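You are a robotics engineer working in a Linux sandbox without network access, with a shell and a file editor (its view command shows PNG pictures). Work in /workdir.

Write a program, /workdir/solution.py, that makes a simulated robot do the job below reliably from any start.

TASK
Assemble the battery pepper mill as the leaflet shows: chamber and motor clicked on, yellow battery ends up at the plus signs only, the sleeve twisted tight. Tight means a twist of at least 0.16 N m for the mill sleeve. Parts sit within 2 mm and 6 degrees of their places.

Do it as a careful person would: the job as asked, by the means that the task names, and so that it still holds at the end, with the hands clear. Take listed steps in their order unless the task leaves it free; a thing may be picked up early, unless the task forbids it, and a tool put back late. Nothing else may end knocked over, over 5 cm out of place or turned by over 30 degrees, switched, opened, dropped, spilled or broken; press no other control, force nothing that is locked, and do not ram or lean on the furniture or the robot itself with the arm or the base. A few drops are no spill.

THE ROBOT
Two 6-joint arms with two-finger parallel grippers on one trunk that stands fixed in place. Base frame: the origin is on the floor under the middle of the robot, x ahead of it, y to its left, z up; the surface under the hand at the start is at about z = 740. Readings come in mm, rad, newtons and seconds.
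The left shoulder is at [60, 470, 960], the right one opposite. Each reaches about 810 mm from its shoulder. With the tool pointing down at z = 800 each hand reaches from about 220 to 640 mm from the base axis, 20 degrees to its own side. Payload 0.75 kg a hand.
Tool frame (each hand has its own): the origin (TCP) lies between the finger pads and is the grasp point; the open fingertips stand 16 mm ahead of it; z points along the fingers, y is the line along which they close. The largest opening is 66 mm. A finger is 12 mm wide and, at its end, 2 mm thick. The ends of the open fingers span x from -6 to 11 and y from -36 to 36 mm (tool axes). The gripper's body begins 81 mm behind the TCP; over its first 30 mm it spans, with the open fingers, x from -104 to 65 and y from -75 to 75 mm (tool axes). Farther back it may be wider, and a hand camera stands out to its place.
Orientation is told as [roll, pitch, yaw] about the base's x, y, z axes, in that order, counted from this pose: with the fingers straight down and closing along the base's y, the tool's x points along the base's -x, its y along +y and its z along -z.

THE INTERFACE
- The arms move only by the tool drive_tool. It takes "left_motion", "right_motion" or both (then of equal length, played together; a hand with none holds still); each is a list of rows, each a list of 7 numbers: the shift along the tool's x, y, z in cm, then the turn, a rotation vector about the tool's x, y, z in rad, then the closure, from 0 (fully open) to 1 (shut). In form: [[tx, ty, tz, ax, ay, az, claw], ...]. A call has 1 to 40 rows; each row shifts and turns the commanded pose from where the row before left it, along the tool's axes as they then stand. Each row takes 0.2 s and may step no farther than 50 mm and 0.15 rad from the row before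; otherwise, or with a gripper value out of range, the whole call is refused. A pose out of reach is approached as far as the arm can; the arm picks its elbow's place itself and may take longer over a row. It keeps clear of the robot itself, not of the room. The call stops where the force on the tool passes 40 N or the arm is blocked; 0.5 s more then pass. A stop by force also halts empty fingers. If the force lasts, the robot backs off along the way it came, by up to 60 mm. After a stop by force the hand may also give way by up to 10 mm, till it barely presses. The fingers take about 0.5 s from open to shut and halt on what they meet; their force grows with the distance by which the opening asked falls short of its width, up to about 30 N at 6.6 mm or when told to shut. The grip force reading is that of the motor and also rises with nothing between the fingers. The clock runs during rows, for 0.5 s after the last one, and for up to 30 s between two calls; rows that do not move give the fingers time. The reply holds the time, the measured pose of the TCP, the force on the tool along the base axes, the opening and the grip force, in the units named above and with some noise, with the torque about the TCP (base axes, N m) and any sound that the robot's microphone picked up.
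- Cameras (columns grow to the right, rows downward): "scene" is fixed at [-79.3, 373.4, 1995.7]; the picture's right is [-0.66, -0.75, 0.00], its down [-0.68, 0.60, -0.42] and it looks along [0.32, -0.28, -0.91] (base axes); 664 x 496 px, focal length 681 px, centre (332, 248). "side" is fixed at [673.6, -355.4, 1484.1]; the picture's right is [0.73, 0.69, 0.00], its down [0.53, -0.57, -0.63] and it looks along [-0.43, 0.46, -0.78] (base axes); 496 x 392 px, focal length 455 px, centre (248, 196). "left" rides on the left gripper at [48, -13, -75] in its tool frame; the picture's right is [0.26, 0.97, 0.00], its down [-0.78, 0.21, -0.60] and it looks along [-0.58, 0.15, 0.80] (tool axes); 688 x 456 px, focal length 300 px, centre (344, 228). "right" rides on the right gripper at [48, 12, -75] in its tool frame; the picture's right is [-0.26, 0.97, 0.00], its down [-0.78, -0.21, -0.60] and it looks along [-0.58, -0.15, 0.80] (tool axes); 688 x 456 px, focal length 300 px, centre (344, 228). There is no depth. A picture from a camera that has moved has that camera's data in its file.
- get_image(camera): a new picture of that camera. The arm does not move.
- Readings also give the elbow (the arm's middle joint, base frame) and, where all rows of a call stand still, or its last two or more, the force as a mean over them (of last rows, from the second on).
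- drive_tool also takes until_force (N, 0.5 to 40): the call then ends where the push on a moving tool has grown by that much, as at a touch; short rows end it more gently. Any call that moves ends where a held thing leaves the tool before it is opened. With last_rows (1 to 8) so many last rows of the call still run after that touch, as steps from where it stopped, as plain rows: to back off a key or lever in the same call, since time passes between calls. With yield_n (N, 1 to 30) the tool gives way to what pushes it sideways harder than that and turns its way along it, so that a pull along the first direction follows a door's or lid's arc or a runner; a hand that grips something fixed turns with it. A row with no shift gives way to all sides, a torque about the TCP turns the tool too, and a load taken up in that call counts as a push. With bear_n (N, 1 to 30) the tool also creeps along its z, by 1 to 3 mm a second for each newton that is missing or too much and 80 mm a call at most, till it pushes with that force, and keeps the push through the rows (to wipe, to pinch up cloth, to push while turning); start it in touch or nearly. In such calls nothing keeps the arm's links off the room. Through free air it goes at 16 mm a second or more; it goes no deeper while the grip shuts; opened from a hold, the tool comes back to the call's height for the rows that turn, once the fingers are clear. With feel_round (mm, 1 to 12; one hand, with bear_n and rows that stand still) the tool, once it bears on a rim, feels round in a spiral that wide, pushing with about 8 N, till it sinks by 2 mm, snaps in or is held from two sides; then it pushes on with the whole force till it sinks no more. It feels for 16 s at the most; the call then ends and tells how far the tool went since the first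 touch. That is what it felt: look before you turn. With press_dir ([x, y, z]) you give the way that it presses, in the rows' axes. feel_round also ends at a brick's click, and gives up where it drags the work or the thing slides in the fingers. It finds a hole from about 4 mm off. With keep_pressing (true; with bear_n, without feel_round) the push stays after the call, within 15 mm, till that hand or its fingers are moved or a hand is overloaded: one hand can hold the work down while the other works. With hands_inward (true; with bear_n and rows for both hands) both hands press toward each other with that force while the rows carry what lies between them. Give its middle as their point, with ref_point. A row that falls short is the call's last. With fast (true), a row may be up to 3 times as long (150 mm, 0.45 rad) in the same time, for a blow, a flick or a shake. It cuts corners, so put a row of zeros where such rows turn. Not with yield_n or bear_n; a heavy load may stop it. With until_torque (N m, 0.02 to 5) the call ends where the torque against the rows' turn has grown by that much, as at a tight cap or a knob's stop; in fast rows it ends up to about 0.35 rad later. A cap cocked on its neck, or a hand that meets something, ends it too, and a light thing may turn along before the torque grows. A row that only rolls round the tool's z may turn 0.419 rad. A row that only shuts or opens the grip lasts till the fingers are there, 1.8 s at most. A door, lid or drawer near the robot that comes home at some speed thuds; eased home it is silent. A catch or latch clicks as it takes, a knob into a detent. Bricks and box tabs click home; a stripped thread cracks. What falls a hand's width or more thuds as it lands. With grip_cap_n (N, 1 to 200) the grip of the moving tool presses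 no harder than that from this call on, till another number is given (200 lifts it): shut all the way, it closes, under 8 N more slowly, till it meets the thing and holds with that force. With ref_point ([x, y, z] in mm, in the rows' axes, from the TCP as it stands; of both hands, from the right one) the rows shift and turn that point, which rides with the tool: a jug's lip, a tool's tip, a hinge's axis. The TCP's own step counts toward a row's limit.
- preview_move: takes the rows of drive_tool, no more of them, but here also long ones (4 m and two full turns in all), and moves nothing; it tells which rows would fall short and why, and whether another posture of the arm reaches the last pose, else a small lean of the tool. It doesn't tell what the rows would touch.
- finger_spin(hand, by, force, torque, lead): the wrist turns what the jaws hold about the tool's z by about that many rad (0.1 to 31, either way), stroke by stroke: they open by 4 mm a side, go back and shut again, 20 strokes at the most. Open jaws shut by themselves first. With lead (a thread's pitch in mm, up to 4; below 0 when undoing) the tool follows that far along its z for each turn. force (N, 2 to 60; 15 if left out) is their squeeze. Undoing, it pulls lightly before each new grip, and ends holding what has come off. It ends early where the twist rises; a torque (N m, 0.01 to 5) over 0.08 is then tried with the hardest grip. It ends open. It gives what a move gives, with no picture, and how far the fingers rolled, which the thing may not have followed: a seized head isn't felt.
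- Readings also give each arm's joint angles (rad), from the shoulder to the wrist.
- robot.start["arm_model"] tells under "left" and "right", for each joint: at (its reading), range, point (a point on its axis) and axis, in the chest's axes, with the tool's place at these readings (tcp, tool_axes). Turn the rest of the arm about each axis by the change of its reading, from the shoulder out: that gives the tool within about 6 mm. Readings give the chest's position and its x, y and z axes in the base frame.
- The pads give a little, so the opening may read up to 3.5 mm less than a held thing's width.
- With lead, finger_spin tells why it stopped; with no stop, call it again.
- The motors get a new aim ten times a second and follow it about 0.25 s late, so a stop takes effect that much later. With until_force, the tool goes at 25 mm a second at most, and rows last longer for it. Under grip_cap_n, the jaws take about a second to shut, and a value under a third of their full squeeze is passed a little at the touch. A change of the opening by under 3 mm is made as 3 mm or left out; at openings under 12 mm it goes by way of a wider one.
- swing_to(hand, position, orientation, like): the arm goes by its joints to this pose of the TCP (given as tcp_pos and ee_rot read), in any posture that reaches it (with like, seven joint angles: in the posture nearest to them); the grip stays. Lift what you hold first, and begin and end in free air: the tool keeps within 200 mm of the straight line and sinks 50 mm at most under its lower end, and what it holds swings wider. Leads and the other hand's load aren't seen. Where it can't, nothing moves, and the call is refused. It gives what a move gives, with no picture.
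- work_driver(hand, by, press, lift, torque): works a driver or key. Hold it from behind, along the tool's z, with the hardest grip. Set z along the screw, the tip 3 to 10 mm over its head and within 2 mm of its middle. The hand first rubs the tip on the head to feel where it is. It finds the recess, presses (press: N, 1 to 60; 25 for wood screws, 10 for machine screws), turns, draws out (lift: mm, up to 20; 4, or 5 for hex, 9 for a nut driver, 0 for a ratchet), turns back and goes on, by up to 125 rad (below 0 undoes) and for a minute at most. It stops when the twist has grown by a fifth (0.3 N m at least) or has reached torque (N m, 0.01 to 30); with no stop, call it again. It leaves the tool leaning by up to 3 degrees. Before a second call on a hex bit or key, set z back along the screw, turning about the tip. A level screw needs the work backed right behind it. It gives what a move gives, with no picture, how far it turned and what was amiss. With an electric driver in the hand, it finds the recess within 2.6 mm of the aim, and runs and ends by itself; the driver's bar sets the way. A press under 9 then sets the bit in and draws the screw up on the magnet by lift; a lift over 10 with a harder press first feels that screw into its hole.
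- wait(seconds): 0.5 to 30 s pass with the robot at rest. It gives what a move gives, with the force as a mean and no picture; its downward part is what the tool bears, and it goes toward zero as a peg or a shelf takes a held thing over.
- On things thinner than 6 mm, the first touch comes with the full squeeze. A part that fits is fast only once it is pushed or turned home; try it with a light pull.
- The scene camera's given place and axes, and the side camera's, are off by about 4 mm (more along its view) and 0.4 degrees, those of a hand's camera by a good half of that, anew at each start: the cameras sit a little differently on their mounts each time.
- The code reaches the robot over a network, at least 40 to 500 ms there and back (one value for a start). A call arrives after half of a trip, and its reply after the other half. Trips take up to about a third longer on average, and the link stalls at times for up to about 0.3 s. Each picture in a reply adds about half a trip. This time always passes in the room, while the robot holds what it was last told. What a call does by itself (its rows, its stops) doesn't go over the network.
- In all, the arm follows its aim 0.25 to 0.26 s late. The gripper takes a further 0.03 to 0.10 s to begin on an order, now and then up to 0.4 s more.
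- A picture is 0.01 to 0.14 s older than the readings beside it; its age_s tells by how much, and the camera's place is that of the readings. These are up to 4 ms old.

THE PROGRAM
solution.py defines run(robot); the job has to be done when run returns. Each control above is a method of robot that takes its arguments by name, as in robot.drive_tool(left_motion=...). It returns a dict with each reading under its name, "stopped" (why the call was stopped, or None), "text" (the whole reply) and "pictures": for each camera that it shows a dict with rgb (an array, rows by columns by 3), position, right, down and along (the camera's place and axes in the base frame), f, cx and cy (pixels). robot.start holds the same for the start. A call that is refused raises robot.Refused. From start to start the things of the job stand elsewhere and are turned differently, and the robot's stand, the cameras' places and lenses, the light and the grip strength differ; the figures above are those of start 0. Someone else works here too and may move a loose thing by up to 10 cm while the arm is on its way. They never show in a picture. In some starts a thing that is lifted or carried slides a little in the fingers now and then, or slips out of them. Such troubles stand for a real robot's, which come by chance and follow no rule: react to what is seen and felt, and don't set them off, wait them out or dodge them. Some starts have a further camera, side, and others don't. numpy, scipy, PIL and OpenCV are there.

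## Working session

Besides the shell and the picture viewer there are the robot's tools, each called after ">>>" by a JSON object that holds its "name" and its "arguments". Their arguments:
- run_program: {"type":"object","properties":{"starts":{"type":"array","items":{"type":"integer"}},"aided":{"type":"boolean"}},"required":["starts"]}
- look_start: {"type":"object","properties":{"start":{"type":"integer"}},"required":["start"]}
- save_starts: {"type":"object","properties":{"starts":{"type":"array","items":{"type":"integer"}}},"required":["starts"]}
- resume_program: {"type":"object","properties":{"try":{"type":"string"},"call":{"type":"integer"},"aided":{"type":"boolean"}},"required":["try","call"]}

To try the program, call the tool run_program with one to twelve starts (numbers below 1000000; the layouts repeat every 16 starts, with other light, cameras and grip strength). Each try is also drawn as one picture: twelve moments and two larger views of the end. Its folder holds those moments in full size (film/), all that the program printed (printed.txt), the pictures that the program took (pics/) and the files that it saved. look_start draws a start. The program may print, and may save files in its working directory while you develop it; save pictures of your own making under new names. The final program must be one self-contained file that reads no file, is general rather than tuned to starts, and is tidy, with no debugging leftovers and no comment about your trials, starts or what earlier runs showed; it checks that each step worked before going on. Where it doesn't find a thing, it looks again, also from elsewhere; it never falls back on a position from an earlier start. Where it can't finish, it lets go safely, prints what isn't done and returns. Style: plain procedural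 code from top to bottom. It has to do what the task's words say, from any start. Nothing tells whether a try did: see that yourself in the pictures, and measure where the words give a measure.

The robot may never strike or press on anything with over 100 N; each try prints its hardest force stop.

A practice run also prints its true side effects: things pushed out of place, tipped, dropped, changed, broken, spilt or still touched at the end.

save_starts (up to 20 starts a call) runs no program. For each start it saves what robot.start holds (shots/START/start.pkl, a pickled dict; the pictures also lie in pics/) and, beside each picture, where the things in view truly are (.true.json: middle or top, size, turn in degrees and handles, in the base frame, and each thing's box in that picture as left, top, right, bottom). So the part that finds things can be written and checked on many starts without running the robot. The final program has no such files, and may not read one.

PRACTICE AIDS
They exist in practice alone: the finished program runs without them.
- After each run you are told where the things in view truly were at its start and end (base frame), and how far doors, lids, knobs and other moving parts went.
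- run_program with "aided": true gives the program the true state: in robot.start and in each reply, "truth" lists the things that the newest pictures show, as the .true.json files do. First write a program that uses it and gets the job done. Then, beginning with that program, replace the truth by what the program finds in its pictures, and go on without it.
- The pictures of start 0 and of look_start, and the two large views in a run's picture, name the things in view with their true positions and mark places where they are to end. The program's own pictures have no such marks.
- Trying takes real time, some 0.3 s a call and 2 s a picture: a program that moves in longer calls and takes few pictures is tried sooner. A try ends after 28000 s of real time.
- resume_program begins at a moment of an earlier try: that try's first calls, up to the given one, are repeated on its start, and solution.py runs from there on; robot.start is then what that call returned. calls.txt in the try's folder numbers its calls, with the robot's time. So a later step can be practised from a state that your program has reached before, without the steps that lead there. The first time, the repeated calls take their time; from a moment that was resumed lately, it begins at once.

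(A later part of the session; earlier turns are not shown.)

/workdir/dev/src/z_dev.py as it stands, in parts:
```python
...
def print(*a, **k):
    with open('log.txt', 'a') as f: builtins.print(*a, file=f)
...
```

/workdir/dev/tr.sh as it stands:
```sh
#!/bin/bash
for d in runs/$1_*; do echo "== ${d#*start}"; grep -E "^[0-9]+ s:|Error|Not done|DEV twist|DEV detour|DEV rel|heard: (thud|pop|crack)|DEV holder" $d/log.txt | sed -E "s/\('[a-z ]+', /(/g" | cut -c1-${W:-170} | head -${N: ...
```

```bash
cd /workdir && cat dev/src/l_place.py dev/src/m_twist.py
```

```text
# ---------------------------------------------------------------- putting a part on the mill

SNAPPING = (CHAMBER, MOTOR)
MOST_CHECKS = 3
# The openings at which both fingertips meet the top of a part.
TIP_OPENING = {RING: 19, SHAFT: 0, CHAMBER: 46, MOTOR: 0, BATTERY: 0}


def pose_over(part, seat, height, like):
    """The tool's pose that has the held part this high over its seat."""
    rot = aligned(like, part.rot[:, 2], seat.rot[:, 2])
    return seat.pos + height * WORLD.mill[0].rot[:, 2] - rot @ part.pos, rot


def ends(seat):
    """The heights, in a part's own frame, of its lower and its upper end when it is on the mill."""
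    return (0.0, seat.shape.height) if seat.rot[2, 2] > 0 else (seat.shape.height, 0.0)


def junction(seat, heights):
    """Points round a part's seat, at some heights over it."""
    base, radius = seat.pos + ends(seat)[0] * seat.rot[:, 2], max(seat.shape.radius, 13) + 1.5
    return np.concatenate([base + ring_points(radius, height, AZIMUTHS[::3]) for height in heights])


def settle(mill):
    """Stands the model of the mill upright on the table, as the fits would let it drift."""
    foot, top = mill[0], middle(mill[-1])
    rot = aligned(np.eye(3), foot.rot[:, 2], UP)
    shift = np.r_[(top - rot @ top)[:2], WORLD.floor[cells(foot.pos)] - rot[2] @ foot.pos]
    recall(states(mill), rot, shift)


def measure(views, scale, *groups):
    """Fits the mill, and further groups of parts, to the same pictures. From scale 1 on it may have been pushed."""
    views, spread = [view for view in views if view], np.r_[ON_TABLE[:5], 0.04 if on_mill(MOTOR) else 0.001]
    settle(WORLD.mill)
    if scale >= 1 and not locate(WORLD.mill, views):
        start_over('the mill is not where it was taken to be')
    if not refit([*groups, (WORLD.mill, spread * max(scale, 0.8))], views):
        raise Trouble('the pictures do not show the mill and its next part as they should be')


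def line_up(hand):
    """Brings the held part to just over its opening, measuring with both hands' cameras. Gives the tool's axes."""
    part, helper, seat = ARM[hand].held, OTHER[hand], next_seat()
    value, q = seat_options(hand, part, seat, [part])
    best = choose(hand, value, q[1], f'bring the {part.shape.name} to the mill')
    like = forward(hand, q[0, best])[1]

    def side_view(known):
        points = junction(next_seat(), [seat.clear + 1, seat.clear + 14])
        return look_at(helper, points, [known], [part], 120.0, q[:, best], steepest=0.7)

    measure([side_view(check_hold(hand)), steady_look(hand)], 1.5, ([part], IN_HAND * 1.5))
    if norm(next_seat().pos - seat.pos) > 12:
        raise Trouble('the mill has been moved')
    for height in (8, 6, 4):
        seat = next_seat()
        glide(hand, *pose_over(part, seat, seat.clear + height, like), part.pos + ends(seat)[0] * part.rot[:, 2], -UP)
        first = steady_look(helper)
        views = [first, side_view(first), look(hand)]
        before = world_pose(part)[0] - seat.pos
        measure(views, 0.7, ([part], IN_HAND * 0.7))
        print('DEV lined', [bool(v) for v in views], (world_pose(part)[0] - next_seat().pos - before).round(1), round(part.score, 2), round(group_score(WORLD.mill), 2))  # DEV
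        if norm(world_pose(part)[0] - next_seat().pos - before) < 1.8:
            break
    return like


def yielding(hand, point):
    """The change of an arm's command that presses a point of the tool straight down with 1 N more."""
    pos, rot = tool_pose(hand)
    return -jacobian(hand, posture(hand), pos + rot @ point)[2] / STIFFNESS


def clicked():
    return 'snap' in WORLD.sounds


def press(hand, point, most):
    """Presses straight down with a point of the tool, harder and harder until it snaps; then eases off."""
    arm, (pos, rot) = ARM[hand], tool_pose(hand)
    jac, way = jacobian(hand, posture(hand), pos + rot @ point), yielding(hand, point)
    lag, load = arm.command - arm.read, 0
    while load < most and not clicked():
        miss = pose_error(hand, pos, rot, point)[0]
        if miss[2] > 7 or arm.force[2] > 33:
            break
        drive(hand, [arm.command + 4 * way + np.linalg.solve(jac, np.r_[miss[:2], np.zeros(4)])], rest=2)
        load += 4
        print('DEV press', load, (-pose_error(hand, pos, rot, point)[0]).round(1), np.degrees(turn_vector(tool_pose(hand)[1] @ rot.T)).round(1), arm.force) if LOUD > 1 else 0  # DEV
    drive(hand, [arm.read + lag + 2 * way], rest=2)
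    print('DEV eased', load, (-pose_error(hand, pos, rot, point)[0]).round(1), arm.force)  # DEV


def release_height(hand, seat, like):
    """How far over its seat the held part is let go: if it can drop into place, where the fingers are still clear."""
    part = ARM[hand].held
    for height in steps(seat.release, seat.entry - 3, 1) if part.shape in DROPPING else [seat.release]:
        q = posture_near(hand, *pose_over(part, seat, height, like), posture(hand))
        if clearance(hand, q, WIDTH[part.shape] + 5)[0] > 2.5:
            break
    return height


def put_on(hand):
    """Lowers the held part into its place, clicks it on if it is of that kind, and lets go."""
    part, like = ARM[hand].held, line_up(hand)
    seat, snaps = next_seat(), part.shape in SNAPPING
    tip, goal = part.pos + ends(seat)[0] * part.rot[:, 2], release_height(hand, seat, like) - 2.0 * snaps
    WORLD.sounds = ''
    if part.shape is SLEEVE:
        glide(hand, *pose_over(part, seat, seat.entry + 1, like), tip, -UP)
    height = goal + glide(hand, *pose_over(part, seat, goal, like), tip, -UP)
    print('DEV height', round(height, 1), 'entry', seat.entry, 'goal', goal, ARM[hand].force)  # DEV
    if height > min(seat.entry - 2, seat.release + 6):
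        raise Trouble(f'the {part.shape.name} stops {height:.0f} mm over its place')
    if snaps:
        press(hand, tip, 36)
    width = WIDTH[part.shape] + 5 if part.shape in DROPPING else opening_for(part.shape)
    let_go(hand, width, way_out(part, tool_pose(hand)[1]))
    part.pos, part.rot, part.checks = seat.pos, aligned(part.rot, UP, seat.rot[:, 2]), MOST_CHECKS


def seen_on_mill(part, views):
    """Fits the next part to pictures, at or over its seat, and tells whether they show it there."""
    seat, spread = next_seat(), np.array([1, 1, 3, 0.02, 0.02, 0.02])
    twins = [new_part(part.shape, seat.pos + rise * UP, part.rot) for rise in steps(0, seat.entry, 9)]
    for twin in twins:
        fit_part(twin, views, spread[:3], spread[3:], others_than(part))
    best = max(twins, key=lambda twin: twin.score * twin.support ** 0.5)
    part.pos, part.rot = best.pos, best.rot
    print('DEV seated?', [(round(float(t.score), 2), int(t.support)) for t in twins], colour_at(part, 10.6, [16.6], 'red', views) if part.shape is RING else polarity(part, views) if part.shape is BATTERY else '')  # DEV
    if part.shape is RING and colour_at(part, 10.6, [16.6], 'red', views) > 0.5:
        return False
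    if part.shape is BATTERY and polarity(part, views) < 0.1:
        return False
    return refit([([part], spread), (WORLD.mill, ON_TABLE)], views) or refit([([part], spread)], views)


def push_home(part):
    """Presses a part that is in line down with the fingertips."""
    shape, upper = part.shape, ends(part)[1]
    grip = new_grip(shape, np.pi * (upper == 0), 0.0, upper, FINGERTIP)
    grip.pos[0] = 4 * (TIP_OPENING[shape] == 0)
    hand = max(HANDS, key=lambda hand: table_options(hand, grip, part, WORLD.parts)[0].max())
    value, q = table_options(hand, grip, part, [part] + WORLD.mill)
    park(OTHER[hand])
    set_opening(hand, TIP_OPENING[shape])
    best = choose(hand, value, q[1], f'press the {shape.name}')
    side = look_at(OTHER[hand], skin_points(part), [], [part], 150.0, q[:2, best], steepest=0.7)
    if not refit([([part] + WORLD.mill, ON_TABLE)], [view for view in (side, steady_look(hand)) if view]):
        raise Trouble(f'the {shape.name} is not seen under the fingertips')
    rot = aligned(forward(hand, q[0, best])[1], UP, -UP)
    sunk = middle(part)[2] - middle(next_seat())[2] + 2
    if glide(hand, part.pos - rot @ grip.pos - sunk * UP, rot, FINGERTIP * UP, -UP) > 1:
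        press(hand, FINGERTIP * UP, 40 if shape in SNAPPING else 8)
    shift_hand(hand, 40 * UP)


def add_part():
    """Puts the next part on the mill, or makes a move that prepares that."""
    seat = next_seat()
    loose = loose_parts(seat.shape)
    if len(loose) > 1:
        loose.sort(key=lambda part: (not part.hand, -best_way(takes(part, [part]), seat_options, seat, [part])[0]))
    hand = get_hold(loose[0], seat_options, seat)
    if hand:
        put_on(hand)


def check_seat(part):
    """Counts a part as fitted once it is seen in its place, and presses it if it is not home.

    When its checks are used up, it counts as loose again, and so is taken off and put on anew.
    """
    shape, views = part.shape, []
    part.checks -= 1
    points = junction(next_seat(), SEATS[shape][2] + np.array([1, 14]) if shape.radius < 20 else [-20, 25])
    for hand in HANDS:
        views += filter(None, [look_at(hand, points, views, [part], 110 + 0.4 * shape.height,
                                       steepest=0.8 if shape is RING else 0.6)])
    settle(WORLD.mill + [part])
    if not locate(WORLD.mill + [part], views) or not seen_on_mill(part, views):
        lose(part)
    seat = next_seat()
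    off, lean = middle(part) - middle(seat), angle_between(part.rot[:, 2], seat.rot[:, 2])
    print('DEV off seat', shape.name, off.round(1), np.degrees(lean).round(1), round(part.score, 2), part.support, WORLD.sounds)  # DEV
    if norm(off[:2]) > 2.5 or lean > 0.1 or off[2] > 1.6 or (shape in SNAPPING and part.checks and not clicked()):
        if part.checks and shape in TIP_OPENING:
            push_home(part)
        raise Trouble(f'the {shape.name} was not home: {norm(off):.1f} mm and {np.degrees(lean):.0f} degrees off')
    part.pos, part.rot, part.checks = seat.pos, aligned(part.rot, UP, seat.rot[:, 2]), 0
    WORLD.mill.append(part)


def read_labels():
    """Finds out which wells are at the plus labels. Of each kind, the one farther from the batteries comes first."""
    motor, views = on_mill(MOTOR), []
    top = motor.pos + np.concatenate([ring_points(23.5, height, AZIMUTHS[::3]) for height in (LABEL_FROM, 106)])
    for hand in HANDS:
        views += filter(None, [look_at(hand, top, views, [motor], 130.0, steepest=0.75)])
    if not turn_to_labels(motor, views, others_than(motor)):
        raise Trouble('the labels of the motor cannot be read')
    measure(views, 1.0)
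    source = SHOULDER['left' if sum(part.pos[1] - motor.pos[1] for part in loose_parts(BATTERY)) > 0 else 'right']
    WORLD.wells = [well for kind in (PLUS_WELLS, MINUS_WELLS)
                   for well in sorted(kind, key=lambda well: (motor.rot @ WELLS[well]) @ (source - motor.pos))]


def set_up_foot():
    """Stands the foot where both hands can work on the mill, unless it stands at such a place."""
    foot, site = loose_parts(FOOT)[0], mill_site()
    print('DEV foot', foot.pos.round(), site.pos.round())  # DEV
    if site is not foot:
        hand = get_hold(foot, table_options, site)
        if hand:
            put_down(hand, site)
        return
    park('right')
    examine('left', foot)
    if foot.rot[2, 2] > 0.995:
        WORLD.mill = [foot]


def may_roll(part):
    """Whether a part lies aslant, with one end on a board, so that a touch of the board can set it rolling."""
    return part.shape in (MOTOR, SLEEVE) and not part.hand and 0.09 < abs(part.rot[2, 2]) < 0.5


def secure(part):
    """Moves a part that may roll away to a level place, if it can be taken well."""
    value, hand, grip, place = stopover_toward(part, seat_options, seat_on(mill_site(part), part.shape))
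    print('DEV secure', part.shape.name, value, hand, place and (middle(place), place.rot[:, 2]))  # DEV
    WORLD.securings += 1
    if value > 0.1:
        park(OTHER[hand])
        pick(hand, part, grip, examine(hand, part))
        put_down(hand, place)


# ---------------------------------------------------------------- twisting the sleeve tight

WOUND_UP = 2.7
# Torques in N m: what has to be felt at the end of the thread (the 0.16 asked for, the wrist's own friction and
# a margin), and what ends the turn at once.
TIGHT_TWIST, MOST_TWIST = 0.23, 0.55
HOLDING_RISES = (0.0, 1.0, 2.0, 4.5)


def twist_felt(hand):
    """The mean torque with which the sleeve resists a clockwise turn."""
    readings = []
    for _ in range(4):
        pause()
        readings.append(-ARM[hand].moment @ tool_pose(hand)[1][:, 2])
    return np.mean(readings)


def roll(hand, angle):
    """Turns the tool clockwise about its own axis."""
    drive(hand, [ARM[hand].command - SIDE[hand] * angle * np.eye(6)[5]])


def twist_home():
    """Turns on in small steps and gives the twists felt. Turning for longer than needed can unclick the motor."""
    felt = []
    for count in range(1, 20):
        roll(TURNER, 0.075)
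        felt.append(twist_felt(TURNER))
        TRACE.append('%.2f%s' % (felt[-1], rel_step()))  # DEV
        if count > 1 and (felt[-1] > MOST_TWIST or count >= 8 and min(felt[-2:]) > TIGHT_TWIST):
            break
    print('DEV twist', *TRACE, ARM[TURNER].force, WORLD.sounds); TRACE.clear()  # DEV
    return felt


def grip_sleeve():
    """Takes the sleeve from above, with the wrist wound up for a long turn."""
    sleeve, rot = on_mill(SLEEVE), tool_axes(0.0, np.pi / 2, 0.0)
    top = sleeve.pos - rot @ TURNING_GRIP.pos
    q = inverse(TURNER, *tool_poses(TURNING_GRIP, sleeve.pos + stand_off(TURNING_GRIP) * UP, np.eye(3)))
    if np.isnan(q).all():
        raise Trouble('the sleeve is out of reach from above')
    goal = q[np.nanargmin(np.abs(q[:, 5] - SIDE[TURNER] * WOUND_UP))]
    set_opening(TURNER, FULL_OPENING)
    travel(TURNER, goal)
    band = sleeve.pos + np.concatenate([ring_points(27.0, height, AZIMUTHS[::3]) for height in (0, 110, 135)])
    side = look_at(HOLDER, band, [], [], 190.0, [goal, inverse(TURNER, top, forward(TURNER, goal)[1])], steepest=0.4)
    measure([side, steady_look(TURNER)], 1.5)
    rel('before')  # DEV
    grasp(TURNER, sleeve, TURNING_GRIP, forward(TURNER, goal)[1])


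def hold_mill(rise):
    """Takes the mill from the side. At rise 0 the pads reach up to the motor's flange, but not to the sleeve."""
    motor, choices = on_mill(MOTOR), []
    for grip in HOLDING_GRIPS:
        pos, rot = tool_poses(grip, motor.pos + rise * UP, np.eye(3))
        value, q = ease(HOLDER, pos, rot, [-stand_off(grip) * rot[..., 2]])
        good = value > 0
        for postures in q[:, good] if good.any() else ():
            value[good] *= ramp(clearance(HOLDER, postures, FULL_OPENING, ignore=WORLD.mill), 3, 20) ** 0.5
        choices.append((value, q, grip))
    value, q, grip = max(choices, key=lambda choice: choice[0].max())
    set_opening(HOLDER, FULL_OPENING)
    best = choose(HOLDER, value, q[1], 'hold the mill')
    measure([steady_look(HOLDER)], 1.0)
    grasp(HOLDER, new_part(CHAMBER, motor.pos + rise * UP, motor.rot), grip, forward(HOLDER, q[0, best])[1])
    rel('held')  # DEV
    print('DEV holder', (tool_pose(HOLDER)[0] + 5 * tool_pose(HOLDER)[1][:, 2] - WORLD.mill[0].pos).round(1), value.max())  # DEV


def release_mill():
    open_and_leave(HOLDER, FULL_OPENING, -stand_off(HOLDING_GRIPS[0]) * tool_pose(HOLDER)[1][:, 2])


def click_on_again():
    """Draws the sleeve and the motor a little off the chamber, and presses them down until the motor snaps in."""
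    hold_mill(-6.0)
    pos, rot = tool_pose(TURNER)
    glide(TURNER, pos + 5 * UP, rot, np.zeros(3), UP)
    WORLD.sounds = ''
    glide(TURNER, pos, rot, np.zeros(3), -UP)
    press(TURNER, np.zeros(3), 40)
    WORLD.motor_loose = not clicked()
    release_mill()


def tighten():
    """Runs the sleeve down its thread, then twists it tight, pressing down meanwhile.

    The motor can turn in the chamber, so the other hand holds the mill by the motor's flange.
    """
    arm, sleeve, foot = ARM[TURNER], on_mill(SLEEVE), on_mill(FOOT)
    park(HOLDER)
    grip_sleeve()
    lag, way = arm.command - arm.read, yielding(TURNER, np.zeros(3))
    WORLD.sounds = ''
    if not WORLD.tight:
        drive(TURNER, [arm.command + 7 * way])
        for _ in range(4 * (not WORLD.twists)):
            roll(TURNER, 0.78)
        sleeve.pos = foot.pos + (SEATS[SLEEVE][0] - THREAD_LENGTH) * foot.rot[:, 2]
        drive(TURNER, [arm.command + 12 * way])
        hold_mill(HOLDING_RISES[WORLD.twists % len(HOLDING_RISES)])
        WORLD.twists += 1
        felt = twist_home()
        WORLD.tight = np.mean(sorted(felt[-14:])[-2:]) > TIGHT_TWIST
        WORLD.motor_loose |= 'pop' in WORLD.sounds
        roll(TURNER, -felt[-1] / 12)
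        release_mill()
        drive(TURNER, [arm.read + lag], rest=2)
    if WORLD.motor_loose:
        click_on_again()
    open_and_leave(TURNER, FULL_OPENING, stand_off(TURNING_GRIP) * UP)
    measure([steady_look(HOLDER), look(TURNER)], 1.0)
    rel('after')  # DEV
    if WORLD.motor_loose or not WORLD.tight:
        raise Trouble('the motor has come loose' if WORLD.tight else 'the sleeve does not feel tight yet')
```

```bash
cd /workdir && cat dev/src/o_main.py dev/src/n_search.py dev/src/a_head.py
```

```text
# ---------------------------------------------------------------- the job

MOST_STEPS, MOST_TROUBLES = 80, 10


def left_to_do():
    todo = [f'put on the {shape.name}' for shape in ORDER[max(len(WORLD.mill), 1):]]
    return todo + ['twist the sleeve tight'] * (not WORLD.tight) + ['click the motor on again'] * WORLD.motor_loose


def next_step():
    unchecked, to_fit = [part for part in WORLD.parts if part.checks], ORDER[len(WORLD.mill):]
    held = [arm.held for arm in ARM.values() if arm.held]
    aslant = [part for part in WORLD.parts if may_roll(part) and part.shape not in to_fit[:1]]
    if any(part.slipping for part in held):
        set_down_all()
    elif WORLD.in_doubt or (to_fit and to_fit[0] in missing()):
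        search()
    elif any(part.shape not in to_fit[:1] or WORLD.troubles % 4 == 3 for part in held):
        set_down_all()
    elif aslant and not held and WORLD.securings < 3:
        secure(aslant[WORLD.securings % len(aslant)])
    elif not WORLD.mill:
        set_up_foot()
    elif unchecked:
        check_seat(unchecked[0])
    elif on_mill(MOTOR) and not WORLD.wells:
        read_labels()
    elif to_fit:
        add_part()
    else:
        tighten()


def clear_hands():
    """Gets both hands into free air. A part that has left the fingers counts as lost."""
    for hand in (HOLDER, TURNER):
        arm = ARM[hand]
        pause()
        if arm.held and not holds(hand, arm.held.shape):
            WORLD.parts.remove(arm.held)
            arm.held, WORLD.in_doubt = None, True
        if not arm.held and arm.claw == 1:
            drive(hand, [arm.read - SAG])
            set_opening(hand, min(arm.width + 24, FULL_OPENING))
        withdraw(hand)
        if arm.adrift:
            park(hand)
            anchor(hand)


def set_down_all():
    for hand in HANDS:
        for _ in range(2):
            place = ARM[hand].held and stopover(ARM[hand].held, lambda place: 1.0)[3]
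            if place and not attempt(lambda: put_down(hand, place)):
                clear_hands()
        if ARM[hand].held:
            lower_blindly(hand)


def attempt(action):
    """Carries out an action and tells whether it worked; if not, it prints why."""
    try:
        action()
        return True
    except (Trouble, WORLD.robot.Refused, ValueError, IndexError) as trouble:
        print(traceback.format_exc()) if not isinstance(trouble, Trouble) else 0; TRACE.clear()  # DEV
        print(f'{WORLD.reply["t"]:.0f} s: {trouble}')
        return False


def run(robot):
    start_arms(robot)
    WORLD.parts, WORLD.mill, WORLD.wells, WORLD.decoys = [], [], [], []
    WORLD.stands, WORLD.clutter, WORLD.posts = [], [], []
    WORLD.surveys = WORLD.securings = WORLD.detours = WORLD.twists = WORLD.troubles = 0
    WORLD.calibrated, WORLD.in_doubt, WORLD.tight, WORLD.motor_loose = False, True, False, False
    WORLD.floor = np.full(grid_points(AREA_LOW, AREA_HIGH, CELL, [TABLE]).shape[:2], TABLE)
    WORLD.edge, WORLD.side_room, WORLD.rng = AREA_LOW[0], dict.fromkeys(HANDS, SIDE_ROOM), np.random.default_rng(0)
    work()


def work():
    for _ in range(MOST_STEPS):
        todo = left_to_do()
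        if not todo or WORLD.troubles > MOST_TROUBLES:
            break
        if not attempt(next_step):
            WORLD.troubles += 1
            attempt(clear_hands)
        if len(left_to_do()) < len(todo):
            WORLD.troubles = WORLD.detours = 0
        step_done()  # DEV
    for action in (set_down_all, clear_hands, lambda: park(HOLDER), lambda: park(TURNER)):
        attempt(action)
    print('Not done: ' + ', '.join(left_to_do()) if left_to_do() else 'The mill is assembled and twisted tight.')


# ---------------------------------------------------------------- searching the table

WANTED = [SLEEVE, FOOT, MOTOR, BATTERY, BATTERY, BATTERY, BATTERY, RING, CHAMBER, SHAFT]


def missing():
    """The shapes of the parts whose places are not known, the most telling ones first."""
    shapes = list(WANTED)
    for part in WORLD.parts:
        shapes.remove(part.shape)
    return shapes


def survey(poses):
    """Pictures of the table from both hands. Each further survey is taken from somewhat other places."""
    rng, views = np.random.default_rng(WORLD.surveys), []
    scatter = np.array([25, 25, 0, 10, 3, 10]) * (WORLD.surveys > 0)
    for hand in HANDS:
        park(OTHER[hand])
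        if not ARM[hand].held:
            set_opening(hand, FULL_OPENING)
        for pose in rng.normal(poses, scatter):
            for rise in (0, 40, 80, 120):
                q = mirrored_posture(hand, pose + [0, 0, rise, 0, 0, 0])
                path = leeway(q) > 0.02 and clearance(hand, q, load=ARM[hand].held)[0] > 25 and plan_path(hand, q)
                if path:
                    take_path(hand, path)
                    views.append(steady_look(hand))
                    break
        park(hand)
    return views


def mill_views(views):
    return best_views(WORLD.mill[-1], views, others_than(*WORLD.mill), 5)


def may_be_on_mill(shape):
    return WORLD.mill and [shape] == ORDER[len(WORLD.mill):][:1] and (shape is not BATTERY or WORLD.wells)


def find_mill(views, volume):
    """Fits the mill to a survey: where it was, or else wherever something as red as its foot stands.

    It is also tried with its next part on it, if that is missing. A mill that is not found and has nothing
    clicked on it yet is looked for as single parts.
    """
    foot, before, best = WORLD.mill[0], states(WORLD.mill), (SURE, None)
    spots = [guess.pos for guess in colour_guesses(FOOT, volume, 8) if abs(guess.rot[2, 2]) > 0.9]
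    shifts = [np.zeros(3)] + [(spot - foot.pos) * [1, 1, 0] for spot in spots]
    for shift, with_next in itertools.product(shifts, {False, any(map(may_be_on_mill, missing()))}):
        recall(before, shift=shift)
        group = WORLD.mill + ([next_seat()] if with_next else [])
        if locate(group, mill_views(views), NEARBY[:1]):
            best = max(best, (group_score(group), states(WORLD.mill)), key=lambda tried: tried[0])
    recall(best[1] or before)
    if not best[1]:
        if on_mill(CHAMBER):
            raise Trouble('the mill is not to be seen standing on the table')
        WORLD.parts, WORLD.mill = others_than(*WORLD.mill), []


def find_part(shape, views, volume):
    """A missing part: on the mill if it is the next one and is seen there, else the best match on the table."""
    if may_be_on_mill(shape):
        part = next_seat()
        if seen_on_mill(part, mill_views(views)) and part.score > SURE + 0.05:
            part.checks = MOST_CHECKS
            return part
    found = candidates(shape, volume, views, WORLD.parts)
    for part in found:
        part.worth -= 0.15 * sum(decoy.shape is shape and norm(middle(decoy) - middle(part)) < 12
                                 for decoy in WORLD.decoys)
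    print('DEV found', shape.name, [(middle(p).round().tolist(), round(float(p.worth), 2)) for p in found[:2]])  # DEV
    return max((part for part in found if part.worth > 0.33), key=lambda part: part.worth, default=None)


def search():
    """Looks over the table, checks that the known parts are in their places, and finds the others.

    After repeated trouble it also looks far to the sides, as a part may have rolled a long way.
    """
    views, area = survey(SURVEY), (AREA_LOW, AREA_HIGH)
    WORLD.surveys += 1
    if not WORLD.calibrated:
        if not calibrate(views):
            for hand in HANDS:
                set_calibration(hand, np.zeros(30))
            raise Trouble('the pictures do not agree well enough to calibrate the arms')
        WORLD.calibrated = True
        find_stands(views)
        find_edge(views)
    find_boards(views)
    if WORLD.troubles > 1:
        flanks = survey(FLANK_SURVEY)
        views, area = views + flanks, whole_table(flanks)
    find_parts(views, *area)
    find_clutter(views, *area)
    WORLD.in_doubt = bool(missing()) and WORLD.surveys < 2
    if missing():
        raise Trouble('not to be seen: ' + ', '.join(shape.name for shape in missing()))


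def whole_table(flanks):
    """The corners of the table's area from end to end, from pictures of its flanks."""
    ends = {hand: table_end(flanks, hand) for hand in HANDS}
    WORLD.side_room = {hand: max(end, SIDE_ROOM) for hand, end in ends.items()}
    return (AREA_LOW[0], 10 - ends['right']), (AREA_HIGH[0] + 60, ends['left'] - 10)


def find_parts(views, low, high):
    fine, coarse = (colour_volume(views, low, high, voxel) for voxel in (3.5, 7))

    def account_for(part):
        take_out(fine, part)
        take_out(coarse, part)
        note_cradle(part)

    for part in others_than(*WORLD.mill):
        if not part.hand:
            if locate([part], best_views(part, views, others_than(part), 5), NEARBY[:1]) and part.score > SURE + 0.05:
                account_for(part)
            else:
                WORLD.parts.remove(part)
    if WORLD.mill:
        find_mill(views, coarse)
    for part in WORLD.mill:
        account_for(part)
    for shape in missing():
        part = find_part(shape, views, coarse if shape in (FOOT, MOTOR, SLEEVE) else fine)
        if part:
            WORLD.parts.append(part)
            account_for(part)


"""Assembles the battery pepper mill.

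The program calibrates both arms from their own pictures, finds the parts, and then fits them
one by one in the order of the leaflet. Each part is measured on the table, again in the fingers,
and once more on its seat before the next one is taken. At the end one hand holds the mill while
the other twists the sleeve tight. A step that fails is reported, and tried again after a new look.

Lengths are in mm and angles in rad, in the base frame.
"""
import itertools

import cv2
import numpy as np
from scipy import ndimage
from scipy.spatial import ConvexHull
from scipy.spatial.transform import Rotation

HANDS = ('left', 'right')
OTHER = {'left': 'right', 'right': 'left'}
UP = np.array([0.0, 0.0, 1.0])
TABLE, BOARD = 740.0, 750.0


class Record:
    """A plain bundle of named values."""

    def __init__(self, **values):
        vars(self).update(values)


class Trouble(Exception):
    """A step did not work out; the text says what was seen or felt."""


ARM = {}
WORLD = Record()


# ---------------------------------------------------------------- geometry

def unit(v):
    return v / np.linalg.norm(v, axis=-1, keepdims=True)


def norm(v):
    return np.linalg.norm(v, axis=-1)


def turn(vector):
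    return Rotation.from_rotvec(vector).as_matrix()


def turn_vector(matrix):
    return Rotation.from_matrix(matrix).as_rotvec()


def about(axis, angle):
    """Rotation matrices about the x, y or z axis (0, 1, 2), for one angle or an array of them."""
    c, s = np.cos(angle), np.sin(angle)
    i, j = (axis + 1) % 3, (axis + 2) % 3
    m = np.zeros(np.shape(angle) + (3, 3))
    m[..., axis, axis] = 1.0
    m[..., i, i], m[..., j, j], m[..., i, j], m[..., j, i] = c, c, -s, s
    return m


def angle_between(a, b):
    return float(np.arctan2(norm(np.cross(a, b)), np.dot(a, b)))


def turn_onto(a, b):
    """The smallest rotation that takes direction a to direction b."""
    axis = np.cross(a, b)
    if norm(axis) < 1e-9:
        axis = np.cross(a, np.eye(3)[np.argmin(np.abs(a))])
    return turn(unit(axis) * angle_between(a, b))


def aligned(like, axis, target):
    """The axes nearest to some that lay a direction, given in them, along a target direction."""
    return turn_onto(like @ axis, target) @ like


def heading(azimuth, elevation=0.0):
    return np.array([np.cos(azimuth) * np.cos(elevation), np.sin(azimuth) * np.cos(elevation),
                     np.sin(elevation)])


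def tool_axes(azimuth, dip, roll):
    """A tool that points to the azimuth, dipping below the level; at roll 0 its camera is below."""
    return about(2, azimuth) @ about(1, np.pi / 2 + dip) @ about(2, roll)


def steps(first, last, spacing):
    return np.linspace(first, last, int(np.ceil(abs(last - first) / spacing)) + 1)


def wrap(angle):
    return (angle + np.pi) % (2 * np.pi) - np.pi
```

```bash
cd /workdir && cat dev/src/c_move.py; ls runs/050_start284/film; ls runs/ | tail -50 | tr '\n' ' '
```

```text
# ---------------------------------------------------------------- moving the arms

# Friction lets each joint trail its command either way, the more the farther out the hand's weight hangs.
# The shoulder also sags.
PLAY = np.array([0.0017, 0.0055, 0.002, 0.0018, 0.0035, 0.0025])
PLAY_PER_MM = np.array([0, 2.7e-5, 1.4e-5, 0, 0, 0])
SAG = np.array([0, 0.008, 0, 0, 0, 0])
STIFFNESS = np.array([150.0, 200.0, 330.0, 50.0, 90.0, 40.0]) * 1000
LEVER = np.array([500.0, 500.0, 400.0, 200.0, 250.0, 60.0])


def take_readings(reply):
    for hand, arm in ARM.items():
        arm.read_pos = np.array(reply[hand + '_tcp_pos'])
        arm.read_rot = (Rotation.from_euler('xyz', reply[hand + '_ee_rot']).as_matrix()
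                        @ np.diag([-1.0, 1.0, -1.0]))
        joints = np.delete(reply[hand + '_joint angles'], 2)
        arm.read = posture_near(hand, arm.read_pos, arm.read_rot, joints, ideal=True)
        arm.width = reply[hand + '_width']
        arm.force = np.array(reply[hand + '_ft_force'])
        arm.moment = np.array(reply[hand + '_moment'])
    WORLD.reply = reply
    WORLD.sounds += ''.join(line for line in reply['text'].splitlines() if line.startswith('heard'))
    return reply


def start_arms(robot):
    WORLD.robot, WORLD.sounds = robot, ''
    for hand in HANDS:
        ARM[hand] = Record(claw=0.0, held=None, adrift=False, ways=np.zeros(6), sag=SAG, biases=[])
        set_calibration(hand, np.zeros(30))
    take_readings(robot.start)
    for arm in ARM.values():
        arm.command = arm.read.copy()


def posture(hand):
    """The true joint angles."""
    return ARM[hand].read + joint_error(hand, ARM[hand].read)


def tool_pose(hand):
    return forward(hand, posture(hand))


def rows_through(hand, commands):
    """Rows of drive_tool that take the command through these postures, straight in joint space."""
    arm = ARM[hand]
    rows, last = [], arm.command
    for command in commands:
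        for count in itertools.count(max(1, int(np.abs(command - last).max() / 0.2 + 0.999))):
            pos, rot = forward(hand, np.linspace(last, command, count + 1), ideal=True)
            shifts = np.einsum('nji,nj->ni', rot[:-1], np.diff(pos, axis=0))
            turns = turn_vector(rot[:-1].transpose(0, 2, 1) @ rot[1:])
            if norm(shifts).max() < 48 and norm(turns).max() < 0.145:
                break
        rows += np.c_[shifts / 10, turns, np.full(count, arm.claw)].tolist()
        last = command
    return rows


def drive(hand, commands, rest=0, **options):
    """Plays a list of commanded postures, and then some rows at rest."""
    arm = ARM[hand]
    rows = rows_through(hand, commands) + [[0.0] * 6 + [arm.claw]] * rest
    for first in range(0, len(rows), 40):
        reply = take_readings(WORLD.robot.drive_tool(**{hand + '_motion': rows[first:first + 40]}, **options))
        if reply['stopped'] or any(key.startswith(hand + ' hand') for key in reply):
            arm.command, arm.ways, arm.adrift = arm.read.copy(), np.zeros(6), not reply['stopped']
            raise Trouble(f'the {hand} hand was stopped: {reply["stopped"] or "a row fell short"}')
    arm.command = ([arm.command] + commands)[-1]


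def anchor(hand):
    """Makes the commanded pose known again, after a row fell short, by commanding the pose that is read."""
    arm = ARM[hand]
    command = arm.read.copy()
    take_readings(WORLD.robot.swing_to(
        hand=hand, position=WORLD.reply[hand + '_tcp_pos'], orientation=WORLD.reply[hand + '_ee_rot'],
        like=WORLD.reply[hand + '_joint angles']))
    arm.command, arm.adrift = command, False


def pause():
    take_readings(WORLD.robot.wait(seconds=0.5))


def joint_play(hand, q):
    pos, rot = forward(hand, q)
    return PLAY + PLAY_PER_MM * np.abs(jacobian(hand, q, pos - 130 * rot[:, 2])[2])


def follow(hand, path, fine=False):
    """Moves along true postures, taking up the play of each joint that has to move.

    A fine move builds on the present command, so that it also makes up for a steady error.
    """
    arm, play, first = ARM[hand], joint_play(hand, path[-1]), posture(hand)
    lag = arm.command - arm.read
    slack = np.where(SAG > 0, np.clip(lag + arm.sag, -play, play), arm.ways * play)
    last, commands, error = first, [], lag - slack if fine else -SAG
    for q in path:
        moving = np.abs(q - last) * LEVER > 0.1
        slack = np.where(moving, np.sign(q - last) * play, slack)
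        last = np.where(moving, q, last)
        commands.append(last - joint_error(hand, last) + slack + error)
    drive(hand, commands)
    arm.ways = np.sign(slack)
    sag = np.clip(arm.ways * play - arm.command + arm.read, 0, 2.3 * SAG)
    arm.sag = np.where((posture(hand) - first) * arm.ways * LEVER > 1, 0.4 * arm.sag + 0.6 * sag, arm.sag)


def nudge(hand, point, shift, rot):
    """A short step of a point of the tool. A stiff joint is not turned back a little if the others can step in."""
    q, (pos, axes), weight = posture(hand), tool_pose(hand), np.array([1, 1, 1, 70, 70, 70])
    jac = jacobian(hand, q, pos + axes @ point) * weight[:, None]
    wanted = np.r_[shift, 0.5 * turn_vector(rot @ axes.T)] * weight
    change = np.linalg.solve(jac, wanted)
    idle = (change * ARM[hand].ways < 0) & (np.abs(change) < joint_play(hand, q)) & (PLAY_PER_MM > 0)
    instead = np.linalg.lstsq(jac * ~idle, wanted, rcond=None)[0]
    will_do = norm(jac[:3] @ instead - shift) < max(0.5, 0.45 * norm(shift))
    follow(hand, [q + (instead if will_do else change)], fine=True)


def pose_error(hand, pos, rot, point=np.zeros(3)):
    """How far a point of the tool (tool frame) is from where this pose puts it, and the angle."""
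    p, r = tool_pose(hand)
    return pos + rot @ point - p - r @ point, norm(turn_vector(rot @ r.T))


def set_opening(hand, width, **options):
    ARM[hand].claw = float(np.clip(1 - width / FULL_OPENING, 0, 1))
    drive(hand, [], rest=1, **options)


00_0s.png
01_73s.png
02_157s.png
03_314s.png
04_483s.png
05_835s.png
06_1032s.png
07_1436s.png
08_1767s.png
09_2412s.png
10_2831s.png
11_3159s.png
044_start230 044_start240 044_start241 044_start242 044_start243 044_start244 044_start245 044_start246 044_start247 044_start248 045_start249 045_start250 045_start251 045_start252 045_start253 045_start254 045_start255 045_start256 045_start259 045_start260 046_start259 047_start261 047_start262 047_start263 047_start264 047_start265 047_start266 047_start267 047_start268 047_start269 047_start270 048_start10 048_start11 048_start17 048_start18 048_start19 048_start20 048_start7 048_start9 049_start267 050_start271 050_start272 050_start273 050_start274 050_start275 050_start276 050_start279 050_start282 050_start283 050_start284 
```

```bash
cd /workdir && for d in runs/043_* runs/044_* runs/045_* runs/047_* runs/050_* runs/039_* runs/041_*; do f=$d/printed.txt; [ -f $d/log.txt ] && f=$d/log.txt; grep -H -E "left the tool|slid in|not held as" $f | cut -c1-170; done
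```

```text
runs/043_start230/log.txt:218 s: the motor has slid in the fingers
runs/043_start230/log.txt:238 s: the motor has slid in the fingers
runs/043_start239/log.txt:   #693 drive_tool {}: stopped in row 4 (right hand): the held thing left the tool; the commanded pose is now the measured one
runs/043_start239/log.txt:1070 s: the right hand was stopped: stopped in row 4 (right hand): the held thing left the tool; the commanded pose is now the measured one
runs/043_start239/log.txt:   #695 drive_tool {}: stopped in row 1 (right hand): the held thing left the tool; the commanded pose is now the measured one
runs/043_start239/log.txt:1072 s: the right hand was stopped: stopped in row 1 (right hand): the held thing left the tool; the commanded pose is now the measured one
runs/044_start230/log.txt:681 s: the motor is not held as it should be
runs/044_start245/log.txt:932 s: the battery has slid in the fingers
runs/044_start246/log.txt:339 s: the motor has slid in the fingers
runs/045_start249/log.txt:1641 s: the sleeve is not held as it should be
runs/045_start254/log.txt:1493 s: the sleeve has slid in the fingers
runs/045_start256/log.txt:208 s: the foot has slid in the fingers
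runs/045_start259/log.txt:1259 s: the battery is not held as it should be
runs/047_start261/printed.txt:645 s: the motor has slid in the fingers
runs/047_start261/printed.txt:877 s: the motor has slid in the fingers
runs/047_start261/printed.txt:1927 s: the sleeve has slid in the fingers
runs/047_start265/printed.txt:299 s: the foot has slid in the fingers
runs/047_start265/printed.txt:1203 s: the right hand was stopped: stopped in row 4 (right hand): the held thing left the tool; the commanded pose is now the measured one
runs/047_start267/printed.txt:1418 s: the right hand was stopped: stopped in row 16 (right hand): the held thing left the tool; the commanded pose is now the measured one
runs/047_start268/printed.txt:404 s: the burr shaft has slid in the fingers
runs/047_start268/printed.txt:411 s: the left hand was stopped: stopped in row 1 (left hand): the held thing left the tool; the commanded pose is now the measured one
runs/050_start276/printed.txt:854 s: the battery is not held as it should be
runs/050_start276/printed.txt:868 s: the battery is not held as it should be
runs/050_start276/printed.txt:874 s: the battery is not held as it should be
runs/050_start276/printed.txt:889 s: the right hand was stopped: stopped in row 1 (right hand): the held thing left the tool; the commanded pose is now the measured one
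runs/050_start279/printed.txt:804 s: the motor is not held as it should be
runs/050_start279/printed.txt:808 s: the left hand was stopped: stopped in row 1 (left hand): the held thing left the tool; the commanded pose is now the measured one
runs/050_start282/printed.txt:815 s: the battery has slid in the fingers
runs/050_start282/printed.txt:1489 s: the sleeve has slid in the fingers
runs/050_start282/printed.txt:1502 s: the sleeve has slid in the fingers
runs/050_start282/printed.txt:1512 s: the sleeve has slid in the fingers
runs/050_start282/printed.txt:1519 s: the sleeve has slid in the fingers
runs/050_start282/printed.txt:1527 s: the sleeve has slid in the fingers
runs/050_start284/printed.txt:1218 s: the right hand was stopped: stopped in row 4 (right hand): the held thing left the tool; the commanded pose is now the measured one
runs/039_start194/log.txt:   #790 drive_tool {}: stopped in row 4 (right hand): the held thing left the tool; the commanded pose is now the measured one
runs/039_start194/log.txt:1118 s: the right hand was stopped: stopped in row 4 (right hand): the held thing left the tool; the commanded pose is now the measured one
runs/039_start201/log.txt:   #640 drive_tool {}: stopped in row 4 (right hand): the held thing left the tool; the commanded pose is now the measured one
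runs/039_start201/log.txt:874 s: the right hand was stopped: stopped in row 4 (right hand): the held thing left the tool; the commanded pose is now the measured one
runs/039_start202/log.txt:1448 s: the sleeve has slid in the fingers
runs/039_start203/log.txt:   #519 drive_tool {}: stopped in row 4 (right hand): the held thing left the tool; the commanded pose is now the measured one
runs/039_start203/log.txt:981 s: the right hand was stopped: stopped in row 4 (right hand): the held thing left the tool; the commanded pose is now the measured one
runs/039_start203/log.txt:   #709 drive_tool {}: stopped in row 4 (right hand): the held thing left the tool; the commanded pose is now the measured one
runs/039_start203/log.txt:1390 s: the right hand was stopped: stopped in row 4 (right hand): the held thing left the tool; the commanded pose is now the measured one
runs/041_start211/log.txt:   #962 drive_tool {}: stopped in row 4 (left hand): the held thing left the tool; the commanded pose is now the measured one
runs/041_start211/log.txt:1509 s: the left hand was stopped: stopped in row 4 (left hand): the held thing left the tool; the commanded pose is now the measured one
runs/041_start212/log.txt:271 s: the foot has slid in the fingers
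runs/041_start212/log.txt:   #699 drive_tool {}: stopped in row 4 (right hand): the held thing left the tool; the commanded pose is now the measured one
runs/041_start212/log.txt:1021 s: the right hand was stopped: stopped in row 4 (right hand): the held thing left the tool; the commanded pose is now the measured one
runs/041_start220/log.txt:374 s: the burr shaft has slid in the fingers
runs/041_start220/log.txt:401 s: the burr shaft has slid in the fingers
runs/041_start222/log.txt:166 s: the foot has slid in the fingers
```

View /workdir/start0/pics/000_side.png

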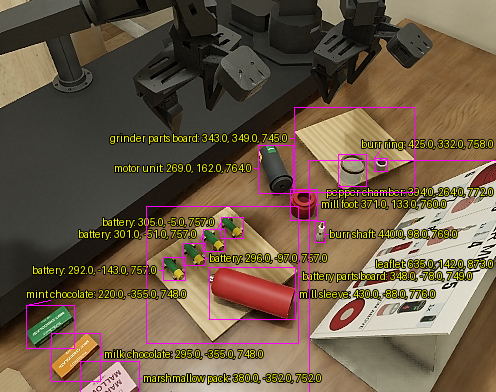

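```bash
cd /workdir && ls start0 start0/pics shots/0 shots/0/pics 2>/dev/null | tr '\n' ' '; echo; python3 - <<'E'
import json,glob
f=sorted(glob.glob('shots/0/**/*side*.true.json',recursive=True))
print(f)
d=json.load(open(f[0]))
print(json.dumps(d)[:3500])
E
```

```text
shots/0: pics start.pkl  shots/0/pics: 000_left.json 000_left.png 000_left.true.json 000_right.json 000_right.png 000_right.true.json 000_scene.json 000_scene.png 000_scene.true.json 000_side.json 000_side.png 000_side.true.json  start0: pics  start0/pics: 000_left.json 000_left.png 000_right.json 000_right.png 000_scene.json 000_scene.png 000_side.json 000_side.png 
['shots/0/pics/000_side.true.json']
{"time_s": 0.0, "things": [{"name": "mill foot", "centre": [371.0, 133.0, 760.0], "size": [52.0, 52.0, 41.0], "yaw": -82.0, "tilt": 0, "foot_top_z": [740.0, 781.0], "box": [290, 189, 317, 220]}, {"name": "burr ring", "centre": [425.0, 332.0, 758.0], "size": [26.0, 26.0, 16.0], "yaw": 138.0, "tilt": 0, "foot_top_z": [750.0, 766.0], "box": [374, 158, 387, 171]}, {"name": "burr shaft", "centre": [440.0, 98.0, 769.0], "size": [16.0, 16.0, 58.0], "yaw": -61.0, "tilt": 0, "foot_top_z": [740.0, 798.0], "box": [315, 221, 325, 242]}, {"name": "battery", "centre": [305.0, -5.0, 757.0], "size": [14.0, 14.0, 50.0], "yaw": -95.0, "tilt": 90, "foot_top_z": [749.0, 765.0], "box": [221, 217, 243, 238]}, {"name": "battery", "centre": [301.0, -51.0, 757.0], "size": [14.0, 14.0, 50.0], "yaw": -95.0, "tilt": 90, "foot_top_z": [749.0, 765.0], "box": [203, 229, 224, 251]}, {"name": "battery", "centre": [296.0, -97.0, 757.0], "size": [14.0, 14.0, 50.0], "yaw": -95.0, "tilt": 90, "foot_top_z": [749.0, 765.0], "box": [183, 243, 205, 265]}, {"name": "battery", "centre": [292.0, -143.0, 757.0], "size": [14.0, 14.0, 50.0], "yaw": -95.0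, "tilt": 90, "foot_top_z": [749.0, 765.0], "box": [163, 257, 185, 280]}, {"name": "pepper chamber", "centre": [394.0, 264.0, 772.0], "size": [52.0, 52.0, 45.0], "yaw": -75.0, "tilt": 0, "foot_top_z": [750.0, 795.0], "box": [338, 154, 366, 186]}, {"name": "motor unit", "centre": [269.0, 162.0, 764.0], "size": [52.0, 52.0, 105.0], "yaw": 60.0, "tilt": 92, "foot_top_z": [727.0, 802.0], "box": [258, 145, 293, 193]}, {"name": "mill sleeve", "centre": [430.0, -88.0, 776.0], "size": [52.0, 52.0, 146.0], "yaw": -155.0, "tilt": 90, "foot_top_z": [750.0, 802.0], "box": [209, 267, 295, 319]}, {"name": "grinder parts board", "centre": [343.0, 349.0, 745.0], "size": [190.0, 200.0, 10.0], "yaw": -109.0, "tilt": 0, "foot_top_z": [740.0, 750.0], "box": [294, 107, 414, 192]}, {"name": "battery parts board", "centre": [348.0, -78.0, 749.0], "size": [200.0, 200.0, 19.0], "yaw": -95.0, "tilt": 0, "foot_top_z": [740.0, 759.0], "box": [146, 206, 298, 343]}, {"name": "leaflet", "centre": [635.0, 142.0, 873.0], "size": [420.0, 193.0, 265.0], "yaw": -87.0, "tilt": 0, "foot_top_z": [740.0, 1005.0], "box": [309, 160, 496, 392]}, {"name": "milk chocolate", "centre": [295.0, -355.0, 748.0], "size": [70.0, 30.0, 16.0], "yaw": -87.0, "tilt": 0, "foot_top_z": [740.0, 756.0], "box": [51, 333, 100, 381]}, {"name": "mint chocolate", "centre": [220.0, -355.0, 748.0], "size": [70.0, 30.0, 16.0], "yaw": -93.0, "tilt": 0, "foot_top_z": [740.0, 756.0], "box": [26, 305, 74, 348]}, {"name": "marshmallow pack", "centre": [380.0, -352.0, 752.0], "size": [75.0, 52.0, 24.0], "yaw": -94.0, "tilt": 0, "foot_top_z": [740.0, 764.0], "box": [80, 361, 139, 392]}]}
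```

```bash
cd /workdir && for d in runs/044_* runs/045_* runs/047_* runs/050_*; do f=$d/printed.txt; [ -f $d/log.txt ] && f=$d/log.txt; grep -E "^[0-9]+ s: " $f | sed -E 's/^[0-9]+ s: //; s/[0-9]+(\.[0-9]+)?/N/g; s/(burr ring|burr shaft|chamber|motor|battery|sleeve|foot)/PART/g; s/(left|right) hand/H hand/g' | sort -u ; done | sort | uniq -c | sort -rn | cut -c1-170; echo; for d in runs/047_* runs/050_*; do echo "$d $(grep -cE '^[0-9]+ s: ' $d/printed.txt) $(tail -1 $d/calls.txt)"; done
```

```text
     15 the PART is not where it was taken to be
      8 the PART has slid in the fingers
      6 the PART is not seen where it lay a moment ago
      6 the PART has to be taken anew
      6 the PART does not feel tight yet
      6 the H hand was stopped: stopped in row N (H hand): the held thing left the tool; the commanded pose is now the measured one
      5 the PART is not held as it should be
      4 the PART stops N mm over its place
      3 the fingers did not get hold of the PART
      3 not to be seen: PART
      2 the pictures do not show the mill and its next part as they should be
      1 the PART was not home: N mm and N degrees off
      1 the PART has come loose
      1 something is in the way where the PART is to be set down

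runs/047_start261 7 1499 2372.1 s drive_tool
runs/047_start262 0 1004 1692.3 s drive_tool
runs/047_start263 1 1131 2060.6 s drive_tool
runs/047_start264 0 1059 1526.3 s drive_tool
runs/047_start265 2 1196 1958.2 s drive_tool
runs/047_start266 3 1216 2152.3 s drive_tool
runs/047_start267 13 1751 2714.8 s wait
runs/047_start268 3 1353 2049.4 s drive_tool
runs/047_start269 0 998 1578.7 s drive_tool
runs/047_start270 1 1195 1758.2 s drive_tool
runs/050_start271 1 1053 1482.6 s drive_tool
runs/050_start272 0 978 1468.7 s drive_tool
runs/050_start273 0 1028 1458.6 s drive_tool
runs/050_start274 1 1086 1878.1 s drive_tool
runs/050_start275 2 1295 1974.9 s drive_tool
runs/050_start276 4 1229 1840.2 s drive_tool
runs/050_start279 4 1263 1900.4 s drive_tool
runs/050_start282 8 1269 2070.8 s drive_tool
runs/050_start283 0 982 1598.7 s drive_tool
runs/050_start284 13 1993 3158.9 s wait
```

```bash
cd /workdir && cat runs/050_start275/printed.txt runs/050_start276/printed.txt runs/050_start279/printed.txt runs/050_start282/printed.txt runs/047_start261/printed.txt| cut -c1-150; df -h /workdir | tail -1
```

```text
1731 s: the motor has come loose
1853 s: the motor has come loose
The mill is assembled and twisted tight.
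854 s: the battery is not held as it should be
868 s: the battery is not held as it should be
874 s: the battery is not held as it should be
889 s: the right hand was stopped: stopped in row 1 (right hand): the held thing left the tool; the commanded pose is now the measured one
The mill is assembled and twisted tight.
232 s: the foot is not where it was taken to be
804 s: the motor is not held as it should be
804 s: the motor has to be taken anew
808 s: the left hand was stopped: stopped in row 1 (left hand): the held thing left the tool; the commanded pose is now the measured one
The mill is assembled and twisted tight.
815 s: the battery has slid in the fingers
831 s: the battery has to be taken anew
1489 s: the sleeve has slid in the fingers
1502 s: the sleeve has slid in the fingers
1512 s: the sleeve has slid in the fingers
1519 s: the sleeve has slid in the fingers
1527 s: the sleeve has slid in the fingers
1561 s: the sleeve is not where it was taken to be
The mill is assembled and twisted tight.
645 s: the motor has slid in the fingers
655 s: the motor has to be taken anew
670 s: the motor is not where it was taken to be
877 s: the motor has slid in the fingers
1624 s: the sleeve is not where it was taken to be
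1908 s: the sleeve stops 6 mm over its place
1927 s: the sleeve has slid in the fingers
The mill is assembled and twisted tight.
/dev/vda        252G   12G   70G  15% /
```

```bash
cd /workdir && awk '$2>1440 && $2<1570 && $4=="get_image"' runs/050_start282/calls.txt | tr '\n' ';'; echo; ls runs/050_start282/pics | grep png | wc -l;  ls runs/050_start282/pics | grep png | tail -42 | tr '\n' ' '; grep -c get_image runs/050_start282/calls.txt; cat runs/050_start282/pics/$(ls runs/050_start282/pics | grep json | tail -1) | head -c 600
```

```text
848 1451.8 s get_image;871 1476.9 s get_image;875 1488.9 s get_image;881 1502.4 s get_image;886 1512.3 s get_image;891 1519.7 s get_image;896 1526.9 s get_image;
210
703_right.png 712_left.png 716_left.png 717_right.png 731_left.png 737_right.png 743_left.png 747_left.png 754_right.png 771_right.png 775_right.png 779_left.png 781_right.png 790_left.png 795_left.png 796_right.png 811_left.png 816_right.png 822_right.png 826_right.png 833_left.png 853_left.png 857_left.png 861_right.png 863_left.png 872_right.png 876_right.png 877_left.png 891_left.png 894_right.png 899_right.png 903_right.png 908_right.png 932_right.png 936_right.png 942_right.png 947_right.png 952_right.png 957_right.png 993_left.png 996_left.png 999_left.png 206
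{"position": [383.8, 123.6, 1055.8], "right": [-0.5979, 0.8006, 0.0411], "down": [0.6851, 0.4836, 0.5448], "along": [0.4163, 0.3539, -0.8376], "f": 299.5, "cx": 344.0, "cy": 228.0, "age_s": 0.099}
```

```bash
cd /workdir && sed -n 855,962p runs/050_start282/calls.txt | grep get_image | tr '\n' ';'; python3 - <<'E'
import cv2, numpy as np, json
d='runs/050_start282/pics/'
names=['872_right','876_right','877_left','891_left','894_right','899_right','903_right','908_right','932_right']
import os
allp=sorted([f for f in os.listdir(d) if f.endswith('png')], key=lambda f:int(f.split('_')[0]))
print([f for f in allp if 840<int(f.split('_')[0])<1060])
E
```

```text
871 1476.9 s get_image;875 1488.9 s get_image;881 1502.4 s get_image;886 1512.3 s get_image;891 1519.7 s get_image;896 1526.9 s get_image;931 1574.3 s get_image;934 1577.1 s get_image;937 1580.7 s get_image;940 1584.3 s get_image;943 1587.9 s get_image;946 1591.5 s get_image;949 1594.9 s get_image;952 1599.8 s get_image;955 1603.8 s get_image;958 1607.5 s get_image;961 1611.2 s get_image;['853_left.png', '857_left.png', '861_right.png', '863_left.png', '872_right.png', '876_right.png', '877_left.png', '891_left.png', '894_right.png', '899_right.png', '903_right.png', '908_right.png', '932_right.png', '936_right.png', '942_right.png', '947_right.png', '952_right.png', '957_right.png', '993_left.png', '996_left.png', '999_left.png', '1002_left.png', '1005_left.png', '1008_left.png', '1011_left.png', '1014_left.png', '1017_left.png', '1020_left.png', '1023_left.png', '1026_left.png', '1031_right.png', '1035_right.png', '1038_right.png', '1041_right.png', '1044_right.png', '1047_right.png', '1050_right.png', '1053_right.png', '1056_right.png', '1059_right.png']
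```

```bash
cd /workdir && python3 - <<'E'
import cv2, numpy as np
d='runs/050_start282/pics/'
names=['932_right','936_right','942_right','947_right','952_right','957_right']
ims=[]
for n in names:
    im=cv2.imread(d+n+'.png'); im=cv2.resize(im,None,fx=0.65,fy=0.65,interpolation=cv2.INTER_AREA)
    cv2.putText(im,n,(5,18),0,0.6,(0,255,255),2); ims.append(im)
cv2.imwrite('/tmp/m282.png',np.vstack([np.hstack(ims[:3]),np.hstack(ims[3:])]))
E
```

```text
(no output)
```

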